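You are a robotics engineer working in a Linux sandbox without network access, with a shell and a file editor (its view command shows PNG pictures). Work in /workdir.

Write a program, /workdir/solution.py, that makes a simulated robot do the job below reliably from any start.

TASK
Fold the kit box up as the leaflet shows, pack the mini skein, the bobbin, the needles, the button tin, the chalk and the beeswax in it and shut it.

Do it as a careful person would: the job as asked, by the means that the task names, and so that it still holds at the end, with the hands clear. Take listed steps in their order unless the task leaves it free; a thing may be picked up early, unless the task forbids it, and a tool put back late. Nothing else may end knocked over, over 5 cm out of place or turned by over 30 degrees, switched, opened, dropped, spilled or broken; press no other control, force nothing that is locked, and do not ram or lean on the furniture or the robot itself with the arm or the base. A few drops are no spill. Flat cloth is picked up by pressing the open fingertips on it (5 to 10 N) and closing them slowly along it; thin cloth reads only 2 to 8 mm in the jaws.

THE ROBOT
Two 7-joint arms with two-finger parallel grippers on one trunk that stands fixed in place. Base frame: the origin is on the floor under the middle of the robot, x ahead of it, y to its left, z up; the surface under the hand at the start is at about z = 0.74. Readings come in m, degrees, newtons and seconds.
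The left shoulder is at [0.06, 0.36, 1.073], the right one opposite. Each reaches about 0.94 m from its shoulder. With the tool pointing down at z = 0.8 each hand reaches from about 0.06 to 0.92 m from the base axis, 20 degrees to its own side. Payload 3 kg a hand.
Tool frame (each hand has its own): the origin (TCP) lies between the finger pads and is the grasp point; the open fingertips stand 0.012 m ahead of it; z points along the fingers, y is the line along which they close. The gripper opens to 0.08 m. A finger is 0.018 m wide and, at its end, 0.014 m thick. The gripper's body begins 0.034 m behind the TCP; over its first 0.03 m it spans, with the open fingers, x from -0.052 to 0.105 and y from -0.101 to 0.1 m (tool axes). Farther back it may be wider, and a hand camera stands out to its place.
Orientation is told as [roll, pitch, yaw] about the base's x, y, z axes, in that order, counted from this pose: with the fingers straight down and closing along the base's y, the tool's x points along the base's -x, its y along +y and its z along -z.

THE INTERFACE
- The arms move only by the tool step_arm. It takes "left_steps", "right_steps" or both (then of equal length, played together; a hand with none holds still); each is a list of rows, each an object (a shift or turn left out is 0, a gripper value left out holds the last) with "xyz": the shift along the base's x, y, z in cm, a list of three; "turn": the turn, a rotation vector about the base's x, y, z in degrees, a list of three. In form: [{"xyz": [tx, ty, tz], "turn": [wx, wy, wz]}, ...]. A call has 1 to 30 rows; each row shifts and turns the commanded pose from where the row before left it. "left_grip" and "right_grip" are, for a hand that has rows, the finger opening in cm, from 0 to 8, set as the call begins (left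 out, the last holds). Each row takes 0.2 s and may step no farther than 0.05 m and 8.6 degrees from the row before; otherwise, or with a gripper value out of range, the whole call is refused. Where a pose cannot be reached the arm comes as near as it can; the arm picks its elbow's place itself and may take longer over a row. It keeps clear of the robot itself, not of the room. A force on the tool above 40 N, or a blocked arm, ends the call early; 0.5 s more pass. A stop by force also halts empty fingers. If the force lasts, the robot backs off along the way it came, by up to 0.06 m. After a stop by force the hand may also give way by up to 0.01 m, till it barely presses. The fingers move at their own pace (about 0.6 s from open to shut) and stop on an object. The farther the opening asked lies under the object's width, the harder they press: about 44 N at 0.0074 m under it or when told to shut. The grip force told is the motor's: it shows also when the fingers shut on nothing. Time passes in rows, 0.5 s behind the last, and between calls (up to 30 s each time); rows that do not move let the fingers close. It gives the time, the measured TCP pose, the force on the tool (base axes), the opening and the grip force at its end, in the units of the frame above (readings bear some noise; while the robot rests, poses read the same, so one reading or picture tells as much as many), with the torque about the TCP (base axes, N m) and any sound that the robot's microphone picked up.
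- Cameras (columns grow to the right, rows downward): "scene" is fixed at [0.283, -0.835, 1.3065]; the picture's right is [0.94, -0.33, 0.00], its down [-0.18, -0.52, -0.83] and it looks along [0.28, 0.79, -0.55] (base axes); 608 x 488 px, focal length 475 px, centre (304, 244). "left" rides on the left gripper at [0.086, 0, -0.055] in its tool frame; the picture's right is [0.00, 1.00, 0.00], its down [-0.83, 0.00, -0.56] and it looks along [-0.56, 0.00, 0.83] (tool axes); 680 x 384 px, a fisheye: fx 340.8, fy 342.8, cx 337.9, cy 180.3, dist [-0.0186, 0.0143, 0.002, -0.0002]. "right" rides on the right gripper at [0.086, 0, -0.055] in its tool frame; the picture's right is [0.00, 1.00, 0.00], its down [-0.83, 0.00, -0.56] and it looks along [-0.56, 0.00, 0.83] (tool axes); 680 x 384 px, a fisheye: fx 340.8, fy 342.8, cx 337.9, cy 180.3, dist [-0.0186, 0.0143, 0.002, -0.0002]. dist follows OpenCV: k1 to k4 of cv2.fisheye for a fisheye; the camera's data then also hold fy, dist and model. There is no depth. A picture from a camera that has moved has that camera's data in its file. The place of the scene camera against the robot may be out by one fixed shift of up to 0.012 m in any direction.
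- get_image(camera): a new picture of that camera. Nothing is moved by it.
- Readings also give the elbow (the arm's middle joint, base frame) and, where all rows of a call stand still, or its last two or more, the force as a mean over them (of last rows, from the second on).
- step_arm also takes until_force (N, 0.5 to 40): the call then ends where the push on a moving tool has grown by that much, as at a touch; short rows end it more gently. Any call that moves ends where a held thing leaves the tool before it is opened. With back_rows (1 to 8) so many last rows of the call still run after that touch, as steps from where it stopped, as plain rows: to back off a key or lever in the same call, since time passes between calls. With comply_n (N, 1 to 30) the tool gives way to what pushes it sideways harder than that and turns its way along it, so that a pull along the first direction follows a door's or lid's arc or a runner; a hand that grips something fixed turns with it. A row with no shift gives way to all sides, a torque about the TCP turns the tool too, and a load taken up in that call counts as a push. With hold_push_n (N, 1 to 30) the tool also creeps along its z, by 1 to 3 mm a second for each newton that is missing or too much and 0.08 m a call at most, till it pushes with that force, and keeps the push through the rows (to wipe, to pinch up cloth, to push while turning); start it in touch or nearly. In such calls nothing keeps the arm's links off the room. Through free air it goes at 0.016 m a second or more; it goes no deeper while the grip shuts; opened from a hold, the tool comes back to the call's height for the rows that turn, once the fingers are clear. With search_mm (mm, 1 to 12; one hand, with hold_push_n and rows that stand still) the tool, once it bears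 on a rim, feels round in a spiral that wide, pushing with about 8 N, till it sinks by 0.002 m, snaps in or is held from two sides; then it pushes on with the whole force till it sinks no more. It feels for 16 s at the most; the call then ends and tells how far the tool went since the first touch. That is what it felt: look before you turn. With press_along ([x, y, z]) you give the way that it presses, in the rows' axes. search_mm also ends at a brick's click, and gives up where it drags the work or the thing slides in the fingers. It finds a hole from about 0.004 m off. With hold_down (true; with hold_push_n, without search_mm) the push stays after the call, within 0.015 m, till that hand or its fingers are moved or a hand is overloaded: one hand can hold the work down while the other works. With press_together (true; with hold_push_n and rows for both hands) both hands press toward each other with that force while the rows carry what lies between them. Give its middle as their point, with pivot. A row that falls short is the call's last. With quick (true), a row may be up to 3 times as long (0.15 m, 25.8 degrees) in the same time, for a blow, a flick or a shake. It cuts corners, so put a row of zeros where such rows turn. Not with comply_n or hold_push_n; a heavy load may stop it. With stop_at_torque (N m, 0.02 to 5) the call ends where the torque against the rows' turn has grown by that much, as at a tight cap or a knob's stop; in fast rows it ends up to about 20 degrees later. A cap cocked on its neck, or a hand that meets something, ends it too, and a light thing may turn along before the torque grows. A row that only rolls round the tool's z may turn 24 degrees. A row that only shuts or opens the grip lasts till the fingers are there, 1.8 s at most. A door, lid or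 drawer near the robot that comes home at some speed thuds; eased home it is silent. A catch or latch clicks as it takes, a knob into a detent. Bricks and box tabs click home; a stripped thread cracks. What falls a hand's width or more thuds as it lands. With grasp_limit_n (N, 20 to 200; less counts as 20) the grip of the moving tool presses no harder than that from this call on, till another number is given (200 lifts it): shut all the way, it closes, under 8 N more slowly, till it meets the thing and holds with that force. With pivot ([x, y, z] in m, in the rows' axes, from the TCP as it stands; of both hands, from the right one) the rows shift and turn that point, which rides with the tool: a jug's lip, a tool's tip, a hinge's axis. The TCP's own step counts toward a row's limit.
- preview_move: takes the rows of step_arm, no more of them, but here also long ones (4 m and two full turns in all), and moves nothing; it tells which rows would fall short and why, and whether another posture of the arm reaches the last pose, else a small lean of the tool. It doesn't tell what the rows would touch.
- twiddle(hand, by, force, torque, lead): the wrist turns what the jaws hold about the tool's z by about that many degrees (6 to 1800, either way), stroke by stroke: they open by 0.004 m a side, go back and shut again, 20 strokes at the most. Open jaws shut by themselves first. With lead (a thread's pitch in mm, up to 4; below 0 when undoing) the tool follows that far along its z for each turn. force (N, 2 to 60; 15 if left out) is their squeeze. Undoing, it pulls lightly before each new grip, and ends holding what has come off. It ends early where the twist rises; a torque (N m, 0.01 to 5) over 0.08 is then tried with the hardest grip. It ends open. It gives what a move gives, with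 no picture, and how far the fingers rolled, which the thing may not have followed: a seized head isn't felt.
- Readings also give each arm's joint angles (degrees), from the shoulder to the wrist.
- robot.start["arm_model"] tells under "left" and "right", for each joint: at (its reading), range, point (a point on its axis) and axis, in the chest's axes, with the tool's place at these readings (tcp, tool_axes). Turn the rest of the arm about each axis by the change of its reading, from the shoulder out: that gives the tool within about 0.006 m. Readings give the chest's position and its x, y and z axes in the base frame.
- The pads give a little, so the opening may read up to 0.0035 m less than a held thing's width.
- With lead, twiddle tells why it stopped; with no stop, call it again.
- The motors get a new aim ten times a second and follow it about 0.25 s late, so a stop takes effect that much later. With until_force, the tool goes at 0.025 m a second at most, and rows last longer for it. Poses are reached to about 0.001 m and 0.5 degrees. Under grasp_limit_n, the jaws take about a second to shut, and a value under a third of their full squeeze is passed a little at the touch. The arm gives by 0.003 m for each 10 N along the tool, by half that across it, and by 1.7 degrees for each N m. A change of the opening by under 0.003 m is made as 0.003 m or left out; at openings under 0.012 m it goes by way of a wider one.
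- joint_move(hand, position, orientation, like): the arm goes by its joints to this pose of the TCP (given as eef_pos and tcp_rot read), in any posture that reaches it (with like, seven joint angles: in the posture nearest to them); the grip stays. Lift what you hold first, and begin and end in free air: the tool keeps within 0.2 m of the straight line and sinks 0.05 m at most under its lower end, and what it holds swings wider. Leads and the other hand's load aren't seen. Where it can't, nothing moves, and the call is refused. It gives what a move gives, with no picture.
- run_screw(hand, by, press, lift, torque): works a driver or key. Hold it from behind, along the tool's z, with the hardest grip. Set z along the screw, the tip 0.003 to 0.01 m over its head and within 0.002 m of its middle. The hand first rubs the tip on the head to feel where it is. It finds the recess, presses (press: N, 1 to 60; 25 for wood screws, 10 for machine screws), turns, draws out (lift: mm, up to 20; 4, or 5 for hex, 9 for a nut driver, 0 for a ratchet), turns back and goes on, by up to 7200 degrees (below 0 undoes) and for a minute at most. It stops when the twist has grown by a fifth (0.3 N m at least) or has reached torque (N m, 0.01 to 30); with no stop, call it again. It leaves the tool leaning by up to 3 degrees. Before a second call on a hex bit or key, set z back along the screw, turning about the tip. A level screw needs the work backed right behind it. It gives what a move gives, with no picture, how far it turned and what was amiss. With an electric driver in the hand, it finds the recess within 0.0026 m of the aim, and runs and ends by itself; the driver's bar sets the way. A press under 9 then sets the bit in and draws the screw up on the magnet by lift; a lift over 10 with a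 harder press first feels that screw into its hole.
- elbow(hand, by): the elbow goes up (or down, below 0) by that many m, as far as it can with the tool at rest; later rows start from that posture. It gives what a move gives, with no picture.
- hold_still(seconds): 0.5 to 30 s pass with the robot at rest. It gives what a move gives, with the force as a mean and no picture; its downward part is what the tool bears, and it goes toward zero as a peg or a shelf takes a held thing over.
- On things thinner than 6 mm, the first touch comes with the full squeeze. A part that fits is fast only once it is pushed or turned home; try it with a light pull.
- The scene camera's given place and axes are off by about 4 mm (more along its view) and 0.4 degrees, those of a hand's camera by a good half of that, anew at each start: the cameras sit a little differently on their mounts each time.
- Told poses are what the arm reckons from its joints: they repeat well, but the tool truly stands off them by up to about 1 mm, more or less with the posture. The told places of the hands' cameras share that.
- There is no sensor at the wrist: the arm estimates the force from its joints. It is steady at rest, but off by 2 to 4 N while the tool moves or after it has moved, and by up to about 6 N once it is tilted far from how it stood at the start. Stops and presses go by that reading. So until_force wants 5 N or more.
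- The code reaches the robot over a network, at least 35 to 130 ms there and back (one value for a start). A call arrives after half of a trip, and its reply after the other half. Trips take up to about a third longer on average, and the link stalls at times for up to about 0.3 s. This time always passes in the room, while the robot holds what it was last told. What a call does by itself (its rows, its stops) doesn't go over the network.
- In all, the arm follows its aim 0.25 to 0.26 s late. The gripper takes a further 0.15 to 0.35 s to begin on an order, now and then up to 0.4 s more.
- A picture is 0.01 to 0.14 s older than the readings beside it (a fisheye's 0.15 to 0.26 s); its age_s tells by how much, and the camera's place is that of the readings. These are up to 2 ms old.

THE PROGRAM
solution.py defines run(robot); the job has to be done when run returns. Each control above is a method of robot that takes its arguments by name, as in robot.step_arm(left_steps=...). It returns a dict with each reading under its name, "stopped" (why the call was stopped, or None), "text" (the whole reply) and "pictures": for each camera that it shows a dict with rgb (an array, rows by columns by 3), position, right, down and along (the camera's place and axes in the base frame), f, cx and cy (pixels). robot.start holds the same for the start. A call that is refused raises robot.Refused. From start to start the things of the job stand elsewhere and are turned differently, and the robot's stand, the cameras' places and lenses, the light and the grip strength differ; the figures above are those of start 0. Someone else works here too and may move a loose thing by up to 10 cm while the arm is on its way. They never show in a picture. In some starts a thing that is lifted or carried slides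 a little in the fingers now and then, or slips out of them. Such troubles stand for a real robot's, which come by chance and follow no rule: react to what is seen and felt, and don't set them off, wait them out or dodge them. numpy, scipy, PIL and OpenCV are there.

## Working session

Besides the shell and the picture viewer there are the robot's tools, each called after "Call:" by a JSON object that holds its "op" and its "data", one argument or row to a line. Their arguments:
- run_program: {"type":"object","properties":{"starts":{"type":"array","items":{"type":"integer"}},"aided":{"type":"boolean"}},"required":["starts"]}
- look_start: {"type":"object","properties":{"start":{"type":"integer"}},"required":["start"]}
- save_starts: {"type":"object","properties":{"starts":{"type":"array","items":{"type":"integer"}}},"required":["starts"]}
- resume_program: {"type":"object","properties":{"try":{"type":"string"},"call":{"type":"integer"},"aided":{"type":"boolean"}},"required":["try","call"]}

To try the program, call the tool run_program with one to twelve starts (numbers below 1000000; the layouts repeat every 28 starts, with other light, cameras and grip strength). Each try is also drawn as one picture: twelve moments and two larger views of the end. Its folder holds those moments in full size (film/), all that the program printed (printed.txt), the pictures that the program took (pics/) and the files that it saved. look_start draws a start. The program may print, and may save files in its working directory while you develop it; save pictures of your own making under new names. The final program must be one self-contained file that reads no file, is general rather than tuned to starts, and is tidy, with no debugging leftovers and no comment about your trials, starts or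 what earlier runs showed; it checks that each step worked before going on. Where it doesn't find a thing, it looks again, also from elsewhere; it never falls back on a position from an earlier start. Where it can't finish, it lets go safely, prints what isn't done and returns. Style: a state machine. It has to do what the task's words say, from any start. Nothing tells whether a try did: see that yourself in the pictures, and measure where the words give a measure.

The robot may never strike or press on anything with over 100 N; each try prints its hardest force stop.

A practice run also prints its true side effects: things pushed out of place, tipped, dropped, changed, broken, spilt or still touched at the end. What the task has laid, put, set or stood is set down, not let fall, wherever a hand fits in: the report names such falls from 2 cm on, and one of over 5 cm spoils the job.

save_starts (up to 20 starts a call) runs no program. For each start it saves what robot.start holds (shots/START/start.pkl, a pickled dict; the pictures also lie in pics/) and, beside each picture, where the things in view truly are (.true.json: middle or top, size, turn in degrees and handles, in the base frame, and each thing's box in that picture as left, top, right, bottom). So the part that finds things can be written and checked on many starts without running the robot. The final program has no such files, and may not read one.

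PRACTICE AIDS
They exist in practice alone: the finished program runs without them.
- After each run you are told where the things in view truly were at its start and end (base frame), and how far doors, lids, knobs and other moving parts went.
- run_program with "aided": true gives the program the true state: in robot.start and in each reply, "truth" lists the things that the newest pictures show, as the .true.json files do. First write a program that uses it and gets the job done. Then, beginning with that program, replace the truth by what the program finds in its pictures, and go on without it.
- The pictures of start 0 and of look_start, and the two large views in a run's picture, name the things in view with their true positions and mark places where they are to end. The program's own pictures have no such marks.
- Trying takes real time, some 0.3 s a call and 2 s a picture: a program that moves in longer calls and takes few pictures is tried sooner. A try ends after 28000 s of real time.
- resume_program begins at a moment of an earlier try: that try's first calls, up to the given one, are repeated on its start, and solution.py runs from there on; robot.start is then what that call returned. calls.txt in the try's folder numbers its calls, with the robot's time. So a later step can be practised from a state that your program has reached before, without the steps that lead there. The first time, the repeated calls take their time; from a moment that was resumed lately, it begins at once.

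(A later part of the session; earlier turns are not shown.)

```bash
cd /workdir && cat src/dev.py && cat e.py && cat mk.sh
```

```text
# ---- dev harness ----
np.set_printoptions(precision=4, suppress=True, linewidth=200)
AB={'left side':'LS','right side':'RS','left front ear':'LFE','right front ear':'RFE','left back ear':'LBE','right back ear':'RBE','front wall':'FW','wall top':'WT','inner wall':'IW','back wall':'BW','lid':'LID','left lid wing':'LW','right lid wing':'RW','lid flap':'FL'}
import sys, builtins
_LOG=open('log.txt','a')
LOUD=False
def dprint(*a):
    builtins.print(*a,file=_LOG,flush=True)
    if LOUD: builtins.print(*a)
_MODEL={'left': {'at': [-13.8, -38.74, 2.68, 157.16, 1.88, 61.6, -12.63], 'range': [[-164.0, 164.0], [-99.0, 99.0], [-164.0, 164.0], [6.0, 174.0], [-164.0, 164.0], [-33.0, 179.0], [-209.0, 119.0]], 'point': [[0.06, 0.36, 0.0], [0.06, 0.36, 0.0], [-0.1321, 0.3128, 0.2465], [-0.0687, 0.3244, 0.298], [0.2997, 0.4041, 0.1877], [0.2997, 0.4041, 0.1877], [0.3855, 0.4233, 0.0807]], 'axis': [[0.0, 0.0, -1.0], [-0.2386, 0.9711, 0.0], [0.6078, 0.1493, -0.7799], [-0.2029, 0.9788, 0.0293], [-0.8581, -0.1921, 0.4762], [-0.2183, 0.9759, 0.0004], [0.0006, -0.0003, 1.0]], 'slides': [False, False, False, False, False, False, False], 'tcp': [0.3855, 0.4234, -0.0193], 'tool_axes': [[-1.0, 0.0004, 0.0006], [0.0004, 1.0, 0.0003], [-0.0006, 0.0003, -1.0]]}, 'right': {'at': [35.13, 10.5, 4.61, 106.44, -0.93, 63.12, 40.11], 'range': [[-164.0, 164.0], [-99.0, 99.0], [-164.0, 164.0], [6.0, 174.0], [-164.0, 164.0], [-33.0, 179.0], [-209.0, 119.0]], 'point': [[0.06, -0.36, 0.0], [0.06, -0.36, 0.0], [0.1071, -0.3269, 0.3107], [0.1694, -0.2749, 0.2957], [0.4608, -0.0314, 0.1956], [0.4608, -0.0314, 0.1956], [0.5281, 0.0253, 0.0885]], 'axis': [[0.0, 0.0, 1.0], [-0.5755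, 0.8178, 0.0], [0.149, 0.1048, 0.9833], [-0.6382, 0.7697, 0.0146], [0.6823, 0.5743, -0.4524], [-0.6439, 0.7651, 0.0001], [-0.0004, -0.0001, -1.0]], 'slides': [False, False, False, False, False, False, False], 'tcp': [0.5281, 0.0252, -0.0115], 'tool_axes': [[-1.0, 0.0004, 0.0004], [0.0004, 1.0, -0.0001], [-0.0004, -0.0001, -1.0]]}}
class DevArms(Arms):
    def __init__(s,robot):
        robot.start.setdefault('arm_model',_MODEL); s.T={}; s.n=0; s.A={}; s.quiet=False; s.shown={}; super().__init__(robot); s.upd(robot.start)
    def upd(s,r):
        for t in r.get('truth',[]) or []:
            s.T[t['name']]=t
            k=t['name'][8:]
            if k in AB: s.A[AB[k]]=t['now']
    def call(s,name,**a):
        s.n+=1; r=super().call(name,**a); s.upd(r); return r
    def true_frame(s):
        b=s.T['kit box']; return Frame(b['centre'][0],b['centre'][1],b['yaw']%360-180)
    def state(s,all=False):
        if 'kit box' not in s.T: return ''
        b=s.T['kit box']; c=s.frame.from_base(b['centre'])*1000
        ch={k:round(v) for k,v in s.A.items() if all or round(v)!=s.shown.get(k,0)}; s.shown.update(ch)
        return f" | {c[0]:.0f},{c[1]:.0f} y{b['yaw']%360-180-s.frame.yaw:.0f}"+(f" t{b['tilt']}" if b['tilt'] else '')+' '+' '.join(f'{k}={v}' for k,v in ch.items())
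    def log(s,hs=HANDS,tag=''):
        fr=sys._getframe(2)
        while fr.f_code.co_name in('set_grip','move','wait'): fr=fr.f_back
        m=f"#{s.n} {tag or fr.f_code.co_name[:10]}"
        f=lambda a,d=0:','.join(f'{x:.{d}f}' for x in a)
        for h in hs:
            m+=f" {h[0].upper()} {f(s.pose(h)[0]*1000)} F{f(s.force(h))}"+(f" w{s.opening(h)*1000:.1f}" if 0.0003<s.opening(h)<0.079 else '')
            m+=f" s{s.swivel(h):.0f}"
            if h==LEFT and s.reply['left_elbow'][1]>0.385: m+=f" EL{s.reply['left_elbow'][1]:.2f}"
        if s.reply['stopped']: m+=' STOP '+str(s.reply['stopped'])[:80]
        for l in s.reply['text'].split('\n'):
            if not l.startswith(('t:','left_','right_','chest','stopped in','stops so far')) and 'joints allow' not in l and l.strip(): m+=' ['+l[:200]+']'
        dprint(f"{s.reply['t']:.0f}s "+m+s.state())
    def move(s,paths,*a,tag='',**k):
        try: super().move(paths,*a,**k)
        finally: s.log(paths,tag)
    def travel(s,h,*a):
        try: super().travel(h,*a)
        finally: s.log([h],'travel')
    def wait(s,t):
        super().wait(t); s.log()
    def pic(s,c):
        s.n+=1; r=s.robot.get_image(camera=c); s.upd(r); dprint('   pic',c,s.state(True)); return r['pictures'][c]
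def loc(a,pic=False):
    go_home(a)
    if pic: a.pic('left'); a.pic('right')
    a.frame=a.true_frame()
def retry(a,f,n=3):
    for k in range(n):
        try: return f()
        except Setback as e:
            print('SETBACK',a.n,str(e)[:90]); dprint('SETBACK'); back_off(a); a.frame=a.true_frame()
    raise Setback('gave up')
def run(robot):
    a=DevArms(robot)
    try: main(a)
    except Setback as e: print('END SETBACK',e)
    print('END',a.state(True))
LOUD=True
def main(a):
    a.frame=a.true_frame(); U=0
    G=lambda z,v=0.1035,l=0:pad_at(U,(v,z),l)
    def go(p,**k): a.move({LEFT:[p]*3},step=0.001,**k); print(a.clicked,a.A['FW'],a.A['WT'],a.A['IW'])
    a.move({LEFT:[G(0.012)]},step=0.003)
    go(G(0.002)); go(G(-0.001))
    for v in (0.100,0.097,0.1035,0.107,0.110,0.1035): go(G(-0.001,v))
    go(G(0.014))
#!/bin/bash
cd /workdir; cat src/a_base.py $(ls src/b_*.py src/c_*.py src/d_*.py 2>/dev/null) src/dev.py "$@" > solution.py; python3 -m py_compile solution.py
```

```bash
cd /workdir && cat lib.py && cat steps.py
```

```text
import numpy as np, json, time
from scipy.spatial.transform import Rotation as Rot
np.set_printoptions(precision=4,suppress=True,linewidth=200)
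R0=np.diag([-1.,1,-1])
def Rof(rpy): return Rot.from_euler('xyz',rpy,degrees=True).as_matrix()@R0
def rx(a): return Rot.from_euler('x',a,degrees=True).as_matrix()
def ry(a): return Rot.from_euler('y',a,degrees=True).as_matrix()
def rz(a): return Rot.from_euler('z',a,degrees=True).as_matrix()
def rv(R): return Rot.from_matrix(R).as_rotvec(degrees=True)
TIP=0.012
class Done(Exception): pass
def run(robot):
    try: main(robot)
    except Done: print('DONE early')
class B:
    """poses are (tip point, R) in the box frame (z from table top)"""
    def __init__(s,robot):
        s.r=robot; s.last=robot.start; s.T={}; s.n=0; s.strict=True; s.upd(robot.start)
        s.cmd={h:s.meas(h) for h in('left','right')}
        s.o=np.array([0,0,0.74]); s.Q=np.eye(3)
    def upd(s,r):
        s.seen=[]
        for t in r.get('truth',[]) or []:
            s.T[t['name']]=t; s.seen.append(t['name'])
    def frame(s,c=None,psi=None):
        if c is None: b=s.T['kit box']; c=b['centre']; psi=b['yaw']-180
        s.o=np.array([c[0],c[1],0.74]); s.Q=rz(psi)
    def meas(s,h): return np.array(s.last[h+'_eef_pos']), Rof(s.last[h+'_tcp_rot'])
    def tip(s,h):
        p,R=s.meas(h); return s.Q.T@(p+R[:,2]*TIP-s.o)
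    def ctip(s,h):
        p,R=s.cmd[h]; return s.Q.T@(p+R[:,2]*TIP-s.o), s.Q.T@R
    def world(s,p,R):
        R=s.Q@R; return s.o+s.Q@np.array(p,float)-R[:,2]*TIP, R
    def F(s,h): return s.Q.T@np.array(s.last.get(h+'_mean force',s.last[h+'_ft_force']))
    def move(s,left=None,right=None,step=0.04,ang=8,tag='',sync=False,**kw):
        W={h:[s.world(*w) for w in ws] for h,ws in(('left',left),('right',right)) if ws}
        if sync:
            for h in W: s.cmd[h]=s.meas(h)
        N=max(len(w) for w in W.values())
        for h in W: W[h]+= [W[h][-1]]*(N-len(W[h]))
        rows={h:[] for h in W}; cur={h:s.cmd[h] for h in W}
        for k in range(N):
            d={h:(W[h][k][0]-cur[h][0], rv(W[h][k][1]@cur[h][1].T)) for h in W}
            n=int(max(max(np.linalg.norm(a)/step,np.linalg.norm(w)/ang) for a,w in d.values())-1e-6)+1
            for h in W:
                rows[h]+=[dict(xyz=[float(x) for x in d[h][0]*100/n],turn=[float(x) for x in d[h][1]/n])]*n; cur[h]=W[h][k]
        M=len(next(iter(rows.values())))
        for i in range(0,M,30):
            s.last=s.r.step_arm(**{h+'_steps':rows[h][i:i+30] for h in W},**kw); s.n+=1; s.upd(s.last)
            if s.last['stopped'] or 'out of reach' in s.last['text']: break
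        for h in s.cmd: s.cmd[h]=s.meas(h) if (s.last['stopped'] or 'hold_push_n' in kw or h+' hand out of reach' in s.last['text']) else cur.get(h,s.cmd[h])
        s.log(tag,W)
        if ('out of reach' in s.last['text'] or (s.last['stopped'] and 'until_force' not in kw)) and s.strict: raise Done
        return s.last['stopped']
    def log(s,tag,hs=('left','right')):
        m=f"#{s.n} {tag}"
        for h in hs:
            e=s.tip(h)-s.ctip(h)[0]
            f=lambda a,d=1:','.join(f'{x:.{d}f}' for x in a)
            m+=f" {h[0].upper()} {f(s.tip(h)*1000)} F{f(s.F(h),1 if h+'_mean force' in s.last else 0)}"+(f" w{s.last[h+'_gripper_width']*1000:.1f}" if s.last[h+'_gripper_width']>0.0003 else '')
        if s.last['stopped']: m+=' STOP '+str(s.last['stopped'])[8:60]
        for l in s.last['text'].split('\n'):
            if not l.startswith(('t:','left_','right_','chest','stopped in','stops so far')) and 'joints allow' not in l and l.strip(): m+=' ['+l[:160]+']'
        print(m+s.angs())
    def ang(s): print('   ',s.angs())
    def angs(s):
        b=s.T['kit box']; c=s.Q.T@(np.array(b['centre'])-s.o)
        ab={'left side':'LS','right side':'RS','left front ear':'LFE','right front ear':'RFE','left back ear':'LBE','right back ear':'RBE','front wall':'FW','wall top':'WT','inner wall':'IW','back wall':'BW','lid':'LID','left lid wing':'LW','right lid wing':'RW','lid flap':'FL'}
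        s.A={v:s.T['kit box '+k]['now'] for k,v in ab.items() if 'kit box '+k in s.T}
        return f" || {c[0]*1000:.0f},{c[1]*1000:.0f},{c[2]*1000:.0f} y{b['yaw']:.0f} t{b['tilt']} "+' '.join(f"{v}={s.T['kit box '+k]['now']:.0f}" for k,v in ab.items() if 'kit box '+k in s.seen and abs(s.T['kit box '+k]['now'])>0.6)
    def pic(s,c):
        r=s.r.get_image(camera=c); s.n+=1; s.upd(r); s.ang(); return r['pictures'][c]
    def wait(s,t):
        s.last=s.r.hold_still(seconds=t); s.n+=1; s.upd(s.last); s.log('wait')
def sind(a): return np.sin(np.radians(a))
def cosd(a): return np.cos(np.radians(a))
HU=0.1015
def turn180(pose): return (rz(180)@pose[0], rz(180)@pose[1])
def lifter(s,u,z,a,l=10,w=0.04):
    "outer pad's lower edge at distance u from the middle; lean a (positive = inward)"
    M=rx(l)@ry(a)
    p=(np.array([-u,0,z+0.009*sind(l)])+M@[w,0,0],M@rz(90)@R0)
    return p if s<0 else turn180(p)
def fence(s,gap,z=0.0):
    "fence for side s"
    if s<0: return (np.array([0.163+gap,0,0.014*sind(17)+z]),rx(-17)@R0)
    return (np.array([-0.103-0.009-gap,0,0.007+(z if z>0.01 else 0)]),ry(-12)@R0)
def side(b,s,over=135,hold=25):
    P,F=('right','left') if s<0 else ('left','right')
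    def mv(p,f,**k):
        k={ {'pg':P+'_grip','fg':F+'_grip'}.get(n,n):v for n,v in k.items()}
        return b.move(**{P:p,F:f},**k)
    mv([lifter(s,0.165,0.15,-3),lifter(s,0.162,0.1,-3),lifter(s,0.162,0.008,-3)],[fence(s,0.012,0.15),fence(s,0.012,0.08),fence(s,0.012,0.008)],pg=8,fg=0 if s<0 else 8,tag='above')
    mv([lifter(s,0.16,0.0003,-3),lifter(s,0.153,0.0003,-3)],[fence(s,0.009,-0.0005),fence(s,-0.001,-0.0005)],step=0.004)
    L=[fence(s,-0.007,-0.004)]; U=0.1465
    mv([lifter(s,U,0.0003,-3)]*3,L*3,step=0.004,tag='squeeze')
    W=[]
    for A in (3,6,9,12,15,18,21,25,30,35,40,45,50,55,55):
        z=0.053*sind(A)+0.0003; u=U-0.053*(1-cosd(A))-0.0015*sind(A)+0.004*max(0,A-20)/35
        lean=np.degrees(np.arcsin((z-0.0035)/0.094)) if z>0.0035 else np.degrees(np.arcsin((z-0.0035)/0.08))
        W.append(lifter(s,u,z-0.002*A/55,min(lean,5)))
    mv(W,L,step=0.01,tag='lift')
    L=[fence(s,-0.001,-0.002)]
    def push(u,z): return (np.array([s*(u+0.009),0,z]),R0)
    mv([lifter(s,0.145,0.036,0),lifter(s,0.155,0.05,0),push(0.158,0.045),push(0.158,0.008)],L,step=0.02,tag='release')
    L=[fence(s,-0.003,-0.003)]
    W=[push(HU+0.053*cosd(A)-0.002,max(0.008,0.053*sind(A)-0.017)) for A in (25,30,40,50,60,70,80)]
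    mv(W,L,step=0.01,tag='up')
    r=0.04
    W=[push(HU+r*cosd(A)+0.0015*sind(A)-0.002*sind(A),0.0015+r*sind(A)-0.0015*cosd(A)+0.001*cosd(A)) for A in np.linspace(90,over,8)]
    mv(W+[W[-1]]*2,L,step=0.01,tag='over')
    if hold: b.wait(hold)
    mv(W[::-1]+[push(0.125,0.04),push(0.125,0.1)],[fence(s,0.005,0.002)]*9+[fence(s,0.012,0.08)],step=0.02,tag='back')
    b.wait(5)
def own(h,l=0):
    "jaws along u, camera and lean to the hand's own side"
    return rx(l)@rz(90)@R0 if h=='right' else rx(-l)@rz(-90)@R0
def ear(b,s,t,over=155,hold=3):
    P,H=('left','right') if t>0 else ('right','left')
    def mv(p,f,**k):
        k={ {'pg':P+'_grip','fg':H+'_grip'}.get(n,n):v for n,v in k.items()}
        return b.move(**{P:p,H:f},**k)
    def hold_(u,z): return (np.array([s*u,-t*0.065,z]),own(H,10))
    def push(E,z=0.024,gap=0.0,r=0.035):
        d=np.array([-s*sind(E),t*cosd(E),0]); n=np.array([s*cosd(E),t*sind(E),0])
        return (np.array([s*HU,t*0.103,z])+r*d+(0.0015+gap+0.016*abs(n[0])+0.009*abs(n[1]))*n,own(P,5))
    mv([push(0,0.1,0.022),push(0,0.024,0.022)],[hold_(0.106,0.1),hold_(0.106,0.03)],pg=0,fg=4,tag='at')
    mv(None,[hold_(HU,0.03)]*4,fg=0,tag='pinch')
    W=[push(E) for E in np.linspace(0,over,14)]
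    mv(W+[W[-1]]*2,None,step=0.012,tag='over')
    if hold: b.wait(hold)
    mv(W[:6:-1]+[push(80,gap=0.008),push(80,0.1,0.008)],None,step=0.02)
    mv(None,[hold_(HU,0.03)]*3+[hold_(HU,0.1)],fg=4,tag='free')
HV=0.1065
def D(a): return np.array([cosd(a),sind(a)])
def inner(a,phi,r,off=0.0):
    "point (v,z) on the inner wall, r from its crease, off toward its outer face"
    return np.array([HV,0.0015])+0.053*D(a)+0.0067*D(a+phi/2)+r*D(a+phi)+off*D(a+phi-90)
def gv(p,lean,dy=0.0,h=0.0,u=0.0):
    "jaws along v; the tool point dy along the jaws and h up the finger lies at p=(v,z); lean>0 to +v"
    M=rx(-lean); return (np.array([u,p[0],p[1]])-M@[0,dy,h],M@R0)
def presser(z,v=-0.1,u=0.0): return gv((v+0.047,z),-2,0.047,u=u)
def front1(b):
    b.move(left=[gv((0.235,0.1),3,0.04),gv((0.235,0.008),3,0.04)],right=[presser(0.1),presser(0.008)],left_grip=8,right_grip=8,tag='above')
    b.move(left=[gv((0.235,-0.0005),3,0.04)],right=[presser(0.003),presser(-0.006,u=-0.003)],step=0.001,tag='press')
    b.move(left=[gv((0.222,-0.0005),3,0.04)],step=0.004)
    U=0.2175-0.012; b.h0=b.meas('right')[0]
    b.move(left=[gv((U,-0.0005),3,0.04)]*3,step=0.002,tag='squeeze')
    W=[]
    for A in (1.5,3,5,7,9,12,15,18,21,24,27,30,33,36,40,45,50,55,55):
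        z=0.055*sind(A)-0.0005; v=U-0.055*(1-cosd(A))-0.0015*sind(A)+0.003*max(0,A-20)/35
        lean=np.degrees(np.arcsin((z-0.0035)/0.09))
        W.append(gv((v,z-0.002*A/55),-min(lean,5),0.04))
    b.move(left=W[:10],tag='lift'); b.move(left=W[10:],tag='lift')
    b.move(left=[gv((0.208,0.036),0,0.04),gv((0.225,0.02),0,0.04),gv((0.225,0.002),0,0.04)],step=0.01,tag='release')
    if b.A['WT']+b.A['IW']<8: raise Done
    d=b.meas('right')[0]-b.h0; d[2]=0; b.o=b.o+d; print('shift',d*1000)
def front2(b):
    W=[]
    for a,phi in ((0,15),(2,25),(4,35),(6,45),(8,55),(8,65),(8,75),(8,85),(8,95),(8,103)):
        e=inner(a,phi,0.051 if a+phi<90 else 0.038,0.0015); W.append(gv((e[0]-0.001,max(0.002,e[1]-0.013*(a+phi<90))),0,0.04))
    b.move(left=W[:4],step=0.006,tag='45'); b.move(left=W[4:]+W[-1:]*3,step=0.01,tag='85')
    b.move(left=[gv((0.2,0.04),0,0.04),gv((0.215,0.04),0,0.04),gv((0.215,0.09),0,0.04)],step=0.02,tag='release')
def front3(b):
    w=0.04
    def G(a,phi,l=15):
        # the inner finger's end on the inner wall's outer face
        k=np.interp(a+phi+l,[160,200],[1,0])
        return gv(inner(a,phi,0.04,0.0015),l,-w/2-0.014*k)
    p,R=G(0,36)
    b.move(left=[(p+[0,0.03,0.06],R),(p+[0,0.03,0],R)],step=0.02,left_grip=4)
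    for a,phi in ((0,36),(4,55),(8,75),(25,78),(45,78),(65,78),(78,78)):
        b.move(left=[G(a,phi)]*3,step=0.01,tag=f'{a} {phi}')
    b.move(right=[presser(0.01),presser(0.03,-0.11),presser(0.1,-0.2)],step=0.02)
    b.move(left=[G(88,90)]*3,step=0.01,tag='flat')
    b.pic('scene')
    for z,l in ((0.04,12),(0.03,6),(0.02,0)):
        b.move(left=[gv((0.108,z),l,w/2)]*3,step=0.005,tag=f'z{z}')
    b.move(left=[gv((0.108,0.018),0,0.01)]*4,left_grip=2,step=0.005)
    b.move(left=[gv((0.108,0.018),0,0.005)]*5,left_grip=0,step=0.005,tag='shut')
    b.wait(1)
    b.move(left=[gv((0.103,0.018),0)]*3+[gv((0.103,0.1),0)],left_grip=4,tag='free')
def holdfront(z=0.018,dv=0.0,l=0): return gv((0.103+dv,z),l)
def gvr(p,lean,dy=0.0,h=0.0,u=0.0):
    "mirror of gv about v=0 (p is given mirrored)"
    return gv((-p[0],p[1]),-lean,-dy,h,u)
def flap1(b,E=0.407,Wd=0.045):
    b.move(right=[gvr((E+0.017,0.1),3,0.04),gvr((E+0.017,0.008),3,0.04)],right_grip=8,tag='above')
    b.move(right=[gvr((E+0.017,-0.0005),3,0.04),gvr((E+0.004,-0.0005),3,0.04)],step=0.004)
    U=E-0.014
    b.move(right=[gvr((U,-0.0005),3,0.04)]*3,step=0.002,tag='squeeze'); b.log('',('left',))
    W=[]; r=Wd+0.002
    for A in (1.5,3,5,7,9,12,15,18,21,24,27,30,33,36,40,45,50,55,55):
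        z=r*sind(A)-0.0005; v=U-r*(1-cosd(A))-0.0015*sind(A)+0.003*max(0,A-20)/35
        lean=np.degrees(np.arcsin((z-0.0035)/0.09))
        W.append(gvr((v,z-0.002*A/55),-min(lean,8),0.04))
    b.move(right=W[:10],tag='lift'); b.move(right=W[10:],tag='lift')
    b.move(right=[gvr((E-0.01,0.032),0,0.04),gvr((E+0.008,0.02),0,0.04),gvr((E+0.008,0.002),0,0.04)],step=0.01,tag='release')
def flap2(b,over=100,hold=0):
    H=0.362
    W=[gvr((H+0.045*cosd(A)-0.002,max(0.004,0.045*sind(A)-0.015)),0,0.04) for A in (20,30,40,50,60,70,80)]
    b.move(right=W,step=0.008,tag='up')
    r=0.034
    W=[gvr((H+r*cosd(A)-0.0005*sind(A),0.0015+r*sind(A)-0.0005*cosd(A)),0,0.04) for A in np.linspace(90,over,5)]
    b.move(right=W+W[-1:]*2,step=0.008,tag='over')
    if hold: b.wait(hold)
    b.move(right=W[::-1]+[gvr((H+0.035,0.034),0,0.04),gvr((H+0.035,0.07),0,0.04)],step=0.02,tag='release')
def lidH(a,phi): return np.array([-HV,0.0015])+0.0525*np.array([-cosd(a),sind(a)])+0.203*np.array([-cosd(a+phi),sind(a+phi)])
def flapgrip(a,phi,lean=0,d=0.025):
    return gv(lidH(a,phi)+d*np.array([sind(lean),cosd(lean)]),lean)
SG={'left':1,'right':-1}; OTHER={'left':'right','right':'left'}
def tool(yaw=0,lu=0,lv=0): return rx(-lv)@ry(lu)@rz(yaw)@R0
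def panel(b,s,P,hinge,Wd,v0,first,over,hold):
    F=OTHER[P]; h=SG[P]; E=hinge+Wd
    def mv(p,f,**k):
        k={ {'pg':P+'_grip','fg':F+'_grip'}.get(n,n):v for n,v in k.items()}
        return b.move(**{P:p,F:f},**k)
    def lift(u,z,a,l=10):
        M=rx(-h*l)@ry(-s*a)
        return (np.array([s*u,v0,z+0.009*sind(l)])+M@[-s*0.04,0,0],tool(-90*h,-s*a,h*l))
    def fen(gap,z):
        if first: return (np.array([-s*(E+0.009+gap),v0,0.014*sind(17)+z]),tool(0,0,-h*17))
        return (np.array([-s*(hinge+0.0015+0.009+gap),v0,0.001+z]),tool(0,-s*6,0))
    def push(u,z): return (np.array([s*(u+0.009),v0,z]),tool(0,0,0))
    mv([lift(E+0.011,0.15,-3),lift(E+0.008,0.1,-3),lift(E+0.008,0.008,-3)],[fen(0.012,0.15),fen(0.012,0.08),fen(0.012,0.008)],pg=8,fg=0 if first else 8,tag='above')
    mv([lift(E+0.006,0.0003,-3),lift(E-0.001,0.0003,-3)],[fen(0.009,-0.0005),fen(-0.001,-0.0005)],step=0.004)
    L=[fen(-0.007,-0.004)]; U=E-0.0075
    mv([lift(U,0.0003,-3)]*3,L*3,step=0.004,tag='squeeze')
    W=[]
    for A in (3,6,9,12,15,18,21,25,30,35,40,45,50,55,55):
        z=Wd*sind(A)+0.0003; u=U-Wd*(1-cosd(A))-0.0015*sind(A)+0.004*max(0,A-20)/35
        lean=np.degrees(np.arcsin((z-0.0035)/0.094)) if z>0.0035 else np.degrees(np.arcsin((z-0.0035)/0.08))
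        W.append(lift(u,z-0.002*A/55,min(lean,5)))
    mv(W,L,step=0.01,tag='lift')
    L=[fen(-0.001,-0.002)]
    mv([lift(E-0.009,0.68*Wd,0),lift(E+0.001,0.05,0),push(E+0.004,0.045),push(E+0.004,0.006)],L,step=0.02,tag='release')
    L=[fen(-0.003,-0.003)]
    W=[push(hinge+Wd*cosd(A)-0.002,max(0.006,Wd*sind(A)-0.017)) for A in (25,30,40,50,60,70,80)]
    mv(W,L,step=0.01,tag='up')
    r=Wd-0.012
    W=[push(hinge+r*cosd(A)-0.0005*sind(A),0.0015+r*sind(A)-0.0005*cosd(A)) for A in np.linspace(90,over,8)]
    mv(W+[W[-1]]*2,L,step=0.01,tag='over')
    if hold: b.wait(hold)
    mv(W[::-1]+[push(hinge+0.024,r),push(hinge+0.024,0.1)],[fen(0.005,0.002)]*9+[fen(0.012,0.08)],step=0.02,tag='back')
    b.wait(3)
def holdside(z=0.025,v=0.075,l=15): return (np.array([-HU,v,z]),own('left',l))
def lidpush(a,phi,s=0.183,lean=-30):
    "closed right fingers behind the lid"
    t=a+phi; H=lidH(a,phi); d=np.array([-cosd(t),sind(t)]); n=np.array([-sind(t),-cosd(t)])
    f=np.array([sind(lean),cosd(lean)]); x=np.array([cosd(lean),-sind(lean)])
    if t<90+lean: p=H+0.002*n-0.011*x-0.02*f
    else: p=H-(0.203-s)*d+(0.002+0.009*abs(x@n))*n
    return (np.array([0,p[0],p[1]]),tool(90,0,lean))
```

```bash
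cd /workdir && for r in 034 057 058 059 069 070 071 072; do d=$(ls -d runs/${r}_*); echo "=== $d"; awk '/^def main|^def run\(robot\)/{p=1} p' $d/solution.py | awk '/^def main/{c++} {a[NR]=$0; if($0 ~ /^def main/ || $0 ~ /^def run\(robot\)/) s=NR} END{for(i=s;i<=NR;i++) print a[i]}'; done
```

```text
=== runs/034_start5
def main(robot):
    b=B(robot); b.frame([0.5255,-0.061],2); b.strict=False
    def log(tag,W=None):
        b.angs(); print(tag,(b.tip('left')*1000).round(1),b.F('left').round(0),round(b.last['left_gripper_width']*1000,1),round(b.last['left_gripper_force']),(b.last['stopped'] or '')[-30:],'click' in b.last['text'],*[f"{k}={b.A.get(k)}" for k in ('LS','FW','WT','IW')])
    b.log=log
    def G(z,w,v=0.108,l=0): return gv((v,z),l,w/200,u=-0.002)
    z=0.002
    b.move(left=[G(0.002,1.2),G(-0.001,1.2),G(-0.001,1.2),G(-0.001,1.2)],step=0.001,tag='more'); b.wait(20)
    z=-0.001
    for v in (0.105,0.102,0.108,0.111,0.114,0.108):
        b.move(left=[G(z,1.2,v)]*5,step=0.001,tag=f'v{v}')
    b.move(left=[G(z,1.0)]*10,left_grip=0,grasp_limit_n=20,tag='g20'); b.wait(10)
    for v in (0.104,0.100,0.108,0.112,0.116,0.108):
        b.move(left=[G(z,1.0,v)]*5,step=0.001,tag=f'v{v}')
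    b.pic('right')
=== runs/057_start5
def main(robot):
    b=B(robot); b.frame(); print(b.o)
    fe=lambda v,z,l=25:(np.array([0,v,z]),own('left',l))
    p,R=flapgrip(0,0)
    b.move(left=[(np.array([-0.1,-0.2,0.12]),holdside()[1]),holdside(0.1)],right=[gvr((0.41,0.1),0,0.04)],left_grip=4,right_grip=8,tag='at')
    b.move(left=[fe(0.15,0.12,0),fe(0.14,0.1,10)],left_grip=0,tag='at')
    b.move(right=[(p+[0,-0.01,0.08],R),(p+[0,-0.01,0],R)],right_grip=8,tag='at')
    b.last=robot.elbow(hand='left',by=0.1); print(b.last['left_elbow'])
    b.move(left=[fe(0.14,0.04),fe(0.117,0.04)],right=[(p,R)]*6,right_grip=0,tag='pinch'); print(b.last['left_elbow'])
    G=lambda a:flapgrip(a,0,max(0,a-45),0.026)
    b.move(right=[G(a) for a in np.linspace(0,45,10)[1:]],step=0.02,tag='a45')
    b.move(right=[G(a) for a in np.linspace(45,90,10)[1:]]+[G(90)]*2,step=0.02,tag='a90')
    b.wait(10)
    b.move(right=[G(a) for a in np.linspace(85,40,10)],step=0.02,tag='a40')
    b.move(right=[G(40)]*3+[flapgrip(40,0,0,0.09)],right_grip=5,tag='free')
    b.pic('scene'); b.wait(3)
    a0=b.A['BW']
    p,R=lidpush(a0-3,0,lean=-35)
    b.move(right=[(p+[0,-0.06,0.15],R),(p+[0,-0.06,0.0],R),(p,R)],right_grip=0,tag='under')
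    b.move(right=[lidpush(a,3,lean=-35) for a in np.linspace(a0,85,7)],step=0.02,tag='90')
    b.move(right=[lidpush(88,3,s,-35) for s in (0.16,0.1,0.055,0.055,0.055)],step=0.02,tag='low')
    for f in (10,20,30,40,50,56):
        b.move(right=[lidpush(91,f,0.055,np.interp(f,[10,50],[-35,-10]))]*2,step=0.005,tag=f'{f}')
    b.pic('scene'); b.pic('left')
=== runs/058_start5
def main(robot):
    b=B(robot); b.frame([0.524,0.031],2.2)
    fe=lambda v,z,l=25:(np.array([0,v,z]),own('left',l))
    a0=24
    p,R=lidpush(a0-4,0,lean=-35)
    b.move(right=[(p+[0,-0.09,0.17],R),(p+[0,-0.07,0.0],R),(p,R)],right_grip=0,tag='under')
    b.move(right=[lidpush(a,3,lean=-35) for a in np.linspace(a0,85,7)],step=0.02,tag='90')
    b.move(right=[lidpush(88,3,s,-35) for s in (0.16,0.1,0.055,0.055,0.055)],step=0.02,tag='low')
    for f in (10,20,30,40,50,56):
        b.move(right=[lidpush(91,f,0.055,np.interp(f,[10,50],[-35,-10]))]*2,step=0.005,tag=f'{f}')
    b.pic('scene'); b.pic('left')
=== runs/059_start5
def main(robot):
    b=B(robot); b.frame([0.524,0.032],2.2)
    fe=lambda v,z,l=20:(np.array([0,v,z]),own('left',l))
    b.last=robot.elbow(hand='left',by=0.1); print(b.last['left_elbow'])
    b.move(left=[fe(0.14,0.045,22),fe(0.16,0.06,15),fe(0.165,0.08,15),fe(0.165,0.08,15),fe(0.165,0.08,15)],right=[lidpush(91,f,0.055,-10) for f in (57,60,66,72,72)],tag='72'); print(b.last['left_elbow'])
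    def tuck(f,FL,l=20):
        e=90-f; H=np.array([-HV,0.054])+0.203*D(e); t=H+0.045*D(e-FL)+0.0105*D(-l)-0.008*D(90-l)
        return fe(t[0],t[1],l)
    b.move(left=[tuck(72,a) for a in (40,50,60,70,80,90,100)]+[fe(0.102,0.064)]*3,step=0.008,tag='tuck'); b.pic('left')
    for f in (76,79,82):
        b.move(right=[lidpush(90,f,0.055,-10)]*3,step=0.01,tag=f'{f}')
    b.move(left=[fe(0.14,0.075),fe(0.16,0.12,10),(np.array([0,0.2,0.16]),own('left',0))],tag='away')
    for f in (86,90,94):
        b.move(right=[lidpush(90,f,0.055,-10)]*3,step=0.01,tag=f'{f}')
    b.wait(10); b.pic('scene')
    p,R=b.ctip('right')
    b.move(right=[(p+[0,0,0.02],R)]*2,step=0.005,tag='off')
    b.move(right=[(p+[0,-0.1,0.15],R),(p+[0.1,-0.2,0.2],R)],tag='off'); b.wait(5); b.pic('scene'); b.wait(30); b.pic('scene')
=== runs/069_start5
def main(a):
    a.frame=Frame(0.517,-0.117,0); U=-0.05; w=0.04
    def G(f,wt,i,r,l,lead=0.0):
        th=f+wt+i-90
        return pad_at(U,front_point(f,wt,i,r,0.0015-lead+0.007*abs(cosd(th+l))),l,-w/2-0.007)
    a.move({LEFT:[pad_at(U,(0.215,0.05),25,-w/2-0.007)]+[G(f,0,0,0.024,25) for f in (40,50,60,70,80,90)]},step=0.01,tag='up')
    for wt in (15,30,45,60,75,90):
        a.move({LEFT:[G(90,wt,5,np.interp(wt,[30,90],[0.018,0.026]),np.interp(wt,[30,90],[25,15]),0.004)]*3},step=0.005,tag=f'wt{wt}')
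    a.pic('scene')
    for i in (20,35,50):
        a.move({LEFT:[G(90,80,i,0.036,12,0.002)]*3},step=0.005,tag=f'i{i}')
=== runs/070_start5
def main(a):
    a.frame=Frame(0.517,-0.117,0); U=-0.05; w=0.04
    H=np.array([0.1,0.0545])
    def P(T,l,r=0.04,k=0): return pad_at(U,H+r*heading(T)+0.0015*heading(T-90),l,-w/2-k*0.014)
    a.move({LEFT:[P(222,10,k=0.3),P(230,6)]+[P(230,6)]*2},step=0.005,tag='230')
    a.move({LEFT:[P(240,3)]*3},step=0.005,tag='240')
    a.move({LEFT:[P(250,0)]*3},step=0.005,tag='250')
    leave_wall(a,RIGHT)
    a.move({LEFT:[pad_at(0,(0.104,0.014),0)]*1} if 0 else {LEFT:[pad_at(U,(0.1035,0.014),0)]*8},{LEFT:0},step=0.002,grasp_limit_n=20,tag='shut20')
    a.wait(1); print(a.clicked)
    a.move({LEFT:[pad_at(U,(0.1035,z),0) for z in (0.010,0.010,0.010)]},step=0.001,tag='down')
    a.move({LEFT:[pad_at(U,(0.1035,z),0) for z in (0.006,0.006,0.006)]},step=0.001,tag='down'); print(a.clicked)
    a.move({LEFT:[pad_at(U,(0.1035,0.014),0)]*5},{LEFT:0.03},grasp_limit_n=200,tag='open')
    a.move({LEFT:[pad_at(U,(0.1035,0.1),0)]},tag='up'); a.wait(2)
=== runs/071_start5
def main(a):
    a.frame=Frame(0.517,-0.117,0); U=-0.05; w=0.04
    G=lambda z,v=0.1035,l=0:pad_at(U,(v,z),l)
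    a.move({LEFT:[G(0.0165)]*8},{LEFT:0},step=0.002,tag='shut'); print(a.reply['left_gripper_force'])
    a.wait(1); print(a.clicked)
    for z in (0.012,0.008,0.005):
        a.move({LEFT:[G(z)]*3},step=0.001,tag='down'); print(a.clicked)
    a.move({LEFT:[G(0.014)]*5},{LEFT:0.06},tag='open')
    a.move({LEFT:[G(0.1)]},tag='up'); a.wait(2)
=== runs/072_start5
def main(a):
    a.frame=a.true_frame(); U=0
    G=lambda z,v=0.1035,l=0:pad_at(U,(v,z),l)
    a.move({RIGHT:[HOME[RIGHT]],LEFT:[G(0.1),G(0.022),G(0.022)]},{LEFT:0.03})
    for z in (0.014,0.011,0.008,0.005):
        a.move({LEFT:[G(z)]*3},step=0.001,tag='down'); print(a.clicked,a.A['WT'],a.A['IW'])
    a.wait(3); print(a.clicked,a.A['WT'],a.A['IW'])
    a.move({LEFT:[G(0.02)]*2},step=0.005,tag='up'); print(a.clicked,a.A['WT'],a.A['IW'])
```

```bash
cd /workdir && cat runs/034_start5/printed.txt; for r in 069 070 071 072 073; do echo "== $r"; cat runs/${r}_start5/log.txt | cut -c1-170; done
```

```text
more [  1.8 100.9  12.5] [-2. -1.  6.] 12.3 2 d pose is now the measured one False LS=87.9 FW=90.2 WT=58.5 IW=116.9
wait [  2.1 101.   12.5] [-2. -1.  6.] 12.3 3  False LS=87.9 FW=90.2 WT=58.3 IW=116.9
v0.105 [  2.2 100.3  11.1] [-3.  6. 33.] 14.0 8  False LS=88.3 FW=90.4 WT=68.7 IW=105.3
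v0.102 [  2.2 100.   11. ] [-4. 11. 35.] 14.0 8  False LS=88.3 FW=90.5 WT=69.4 IW=104.5
v0.108 [  2.2 100.5  10.9] [-3.  0. 32.] 13.7 6  False LS=88.3 FW=89.5 WT=70.6 IW=103.7
v0.111 [  2.2 100.6  10.9] [-1. -6. 30.] 13.4 6  False LS=88.3 FW=89.5 WT=70.7 IW=103.7
v0.114 [  2.1 100.7  11.2] [ -0. -13.  28.] 13.4 6  False LS=88.3 FW=89.5 WT=70.7 IW=103.8
v0.108 [  2.1 100.6  11.2] [-2.  2. 32.] 13.4 6  False LS=88.3 FW=89.5 WT=70.6 IW=103.9
g20 [  2.3 101.1  11.3] [-3.  0. 32.] 12.3 19  False LS=88.2 FW=89.6 WT=69.9 IW=105.8
wait [  2.5 102.3  11.1] [-2.  2. 32.] 9.0 20  False LS=88.4 FW=90.0 WT=71.3 IW=108.8
v0.104 [  2.5 102.1  10.9] [-3. 10. 34.] 9.2 21  False LS=88.5 FW=90.4 WT=73.0 IW=107.1
v0.1 [  3.4 100.3  10.6] [-2. 15. 33.] 9.2 21  False LS=88.6 FW=90.5 WT=74.6 IW=105.6
v0.108 [  3.4 100.6  10.4] [ 1. -2. 28.] 9.2 21  False LS=88.7 FW=89.9 WT=77.0 IW=103.4
v0.112 [  2.8 102.2  10.4] [ 2. -7. 27.] 9.2 21  False LS=88.7 FW=89.7 WT=78.4 IW=101.9
v0.116 [  2.4 103.6  10.3] [  1. -12.  26.] 9.2 21  False LS=88.7 FW=89.7 WT=79.5 IW=100.9
v0.108 [  2.4 103.4  10.2] [-2.  4. 30.] 9.2 21  True LS=88.8 FW=90.0 WT=80.2 IW=100.2
     || 0,-0,2 y-178 t0 LS=89 RS=90 LFE=90 RFE=90 RBE=-1 FW=90 WT=80 IW=100
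== 069
205s #1 up L -50,140,74 F1,-2,1 w39.5 s5 | 0,0 y0 t2 RBE=-10 RS=90 BW=2 IW=2 WT=3 RFE=92 FW=87 RW=1 LFE=92
206s #2 wt15 L -49,127,69 F-2,3,4 w39.5 s6 | 1,-2 y0 t1 BW=1 IW=8 WT=10 FW=91
208s #3 wt30 L -49,121,65 F-0,4,5 w39.2 s6 | 1,-3 y-1 BW=0 IW=12 WT=20 RFE=97 LFE=97
209s #4 wt45 L -49,114,63 F-0,5,4 w39.2 s5 | 1,-4 y-1 WT=36 RFE=100 LFE=100
211s #5 wt60 L -49,108,58 F-0,5,6 w39.2 s5 | 1,-5 y-1 IW=11 WT=52 RFE=102 LFE=102
212s #6 wt75 L -49,104,54 F-1,4,9 w39.5 s4 | 1,-5 y-1 IW=9 WT=67 RFE=103 LFE=103
214s #7 wt90 L -48,101,51 F-1,2,13 w39.5 s4 | 1,-5 y-1 WT=81
   pic scene  | 1,-5 y-1 RBE=-10 RS=90 BW=0 IW=9 WT=81 RFE=103 FW=91 RW=1 LFE=103
216s #9 i20 L -49,91,49 F-1,0,10 w39.8 s4 | 1,-4 y-1 IW=10 WT=85 RFE=102 LFE=102
218s #10 i35 L -49,91,46 F-3,0,18 w40.0 s4 | 1,-4 y-1 IW=16 WT=86 RFE=101
219s #11 i50 L -50,95,33 F-1,-3,7 w40.0 s5 | 0,-1 y0 IW=30 WT=97 RFE=90 FW=88 LFE=90
== 070
221s #1 230 L -50,92,24 F-2,-4,7 w40.3 s0 | 0,0 y0 RFE=90 WT=97 IW=40 FW=88 RBE=-10 RS=90 LFE=90 LS=91 RW=1
222s #2 240 L -50,98,19 F-1,-6,6 w40.3 s-2 | 0,0 y0 IW=50 FW=89
224s #3 250 L -50,103,17 F-1,-7,4 w40.3 s-3 | 0,1 y0 IW=59
226s #4 leave_wall R -102,-74,111 F0,-0,0 w39.5 s-1 | 0,17 y-1 WT=95 IW=47 FW=88 LS=90
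228s #5 shut20 L -50,105,13 F-2,-0,6 w23.2 s-3 | 1,8 y0 WT=93 IW=69 FW=89
230s #6 main L -50,105,13 F-2,-0,6 w22.1 s-3 R -102,-74,110 F-0,-1,-1 w39.5 s-1 | 2,7 y0 WT=89 IW=73 RS=89 LS=89
232s #7 down L -50,104,13 F-3,1,14 w21.0 s-3 | 2,7 y0 WT=84 IW=80 FW=90
234s #8 down L -50,104,13 F-5,4,24 w20.7 s-3 | 2,7 y0 WT=82 IW=82
236s #9 open L -51,105,12 F-0,-2,2 w30.2 s-3 | 1,11 y0 WT=84 IW=72 FW=88
237s #10 up L -51,105,99 F-0,-2,0 w30.2 s-3 | 1,17 y0 t12 WT=83 IW=70 BW=2 LID=2
240s #11 main L -51,105,98 F-0,-2,0 w30.2 s-3 R -102,-74,110 F-0,-1,-0 w39.5 s-1 | 1,16 y0 t12 
== 071
228s #1 shut L -49,103,18 F-1,-1,5 w14.0 s-3 | 3,3 y0 RFE=90 IW=100 FW=90 WT=72 RBE=-10 RS=88 LFE=90 LS=88 RW=1 LBE=-12
230s #2 main L -50,103,18 F-0,-1,6 w13.2 s-3 R -102,-74,110 F-0,-1,-1 w39.5 s-1 | 3,2 y0 IW=103 WT=70
233s #3 down L -49,103,18 F-1,1,17 w9.0 s-3 | 3,0 y0 IW=110
234s #4 down L -49,103,17 F-3,3,24 w9.0 s-3 | 3,0 y0 IW=109 WT=71
236s #5 down L -49,103,17 F-5,5,31 w9.0 s-3 | 3,0 y0 IW=108 WT=72
238s #6 open L -50,103,14 F-1,-2,2 w59.6 s-3 | 3,0 y0 WT=70
239s #7 up L -50,103,100 F-3,-1,0 w59.6 s-3 | 3,0 y0 
242s #8 main L -50,103,100 F-3,-1,0 w59.6 s-3 R -102,-74,110 F0,-1,1 w39.5 s-1 | 3,0 y0 
== 072
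244s #1 main R -0,-201,200 F0,-2,0 w39.5 s-3 L -0,103,22 F-0,-1,3 w29.7 s-4 | 0,0 y0 WT=70 RFE=90 IW=108 FW=90 RBE=-10 RS=88 LFE=90 LS=88 RW=1 LBE=-12
246s #2 down L -0,103,14 F-0,-2,3 w29.7 s-4 | 0,0 y0 
248s #3 down L -0,103,11 F1,-1,2 w29.7 s-4 | 0,0 y0 
250s #4 down L 0,103,11 F-2,1,8 w29.7 s-4 | 0,0 y0 
251s #5 down L 0,103,11 F-3,0,14 w29.7 s-3 | 0,0 y0 
255s #6 main L 0,103,11 F-3,0,14 w29.7 s-3 R -0,-201,200 F0,-2,0 w39.5 s-3 | 0,0 y0 
256s #7 up L -0,104,20 F-1,-2,0 w29.7 s-4 | 0,0 y0 
== 073
258s #1 main L 0,103,12 F-0,-1,2 w29.7 s-4 | 0,0 y0 IW=108 FW=90 WT=70 RFE=90 RS=88 LS=88
261s #2 go L 1,102,11 F-6,2,22 w29.7 s-3 | 1,0 y0 
262s #3 go L 1,102,11 F-9,4,28 w29.7 s-3 | 1,0 y0 
264s #4 go L 2,99,11 F-7,6,28 w29.7 s-3 | 2,-2 y0 WT=69
266s #5 go L 3,98,11 F-5,8,27 w29.7 s-3 | 3,-4 y0 
268s #6 go L 3,99,11 F-2,-4,24 w29.7 s-3 | 3,-4 y0 IW=107 WT=70 BW=-1
270s #7 go L 3,102,11 F-1,-6,23 w29.7 s-3 | 3,-3 y0 t3 BW=-3 RBE=-10
272s #8 go L 3,106,11 F-2,-5,24 w29.7 s-3 | 3,-2 y0 t6 LID=-2
274s #9 go L 3,100,11 F-1,-4,24 w29.7 s-3 | 3,-3 y0 LID=0 BW=0
278s #10 go L -0,103,14 F1,-1,1 w29.7 s-3 | 1,0 y0 
```

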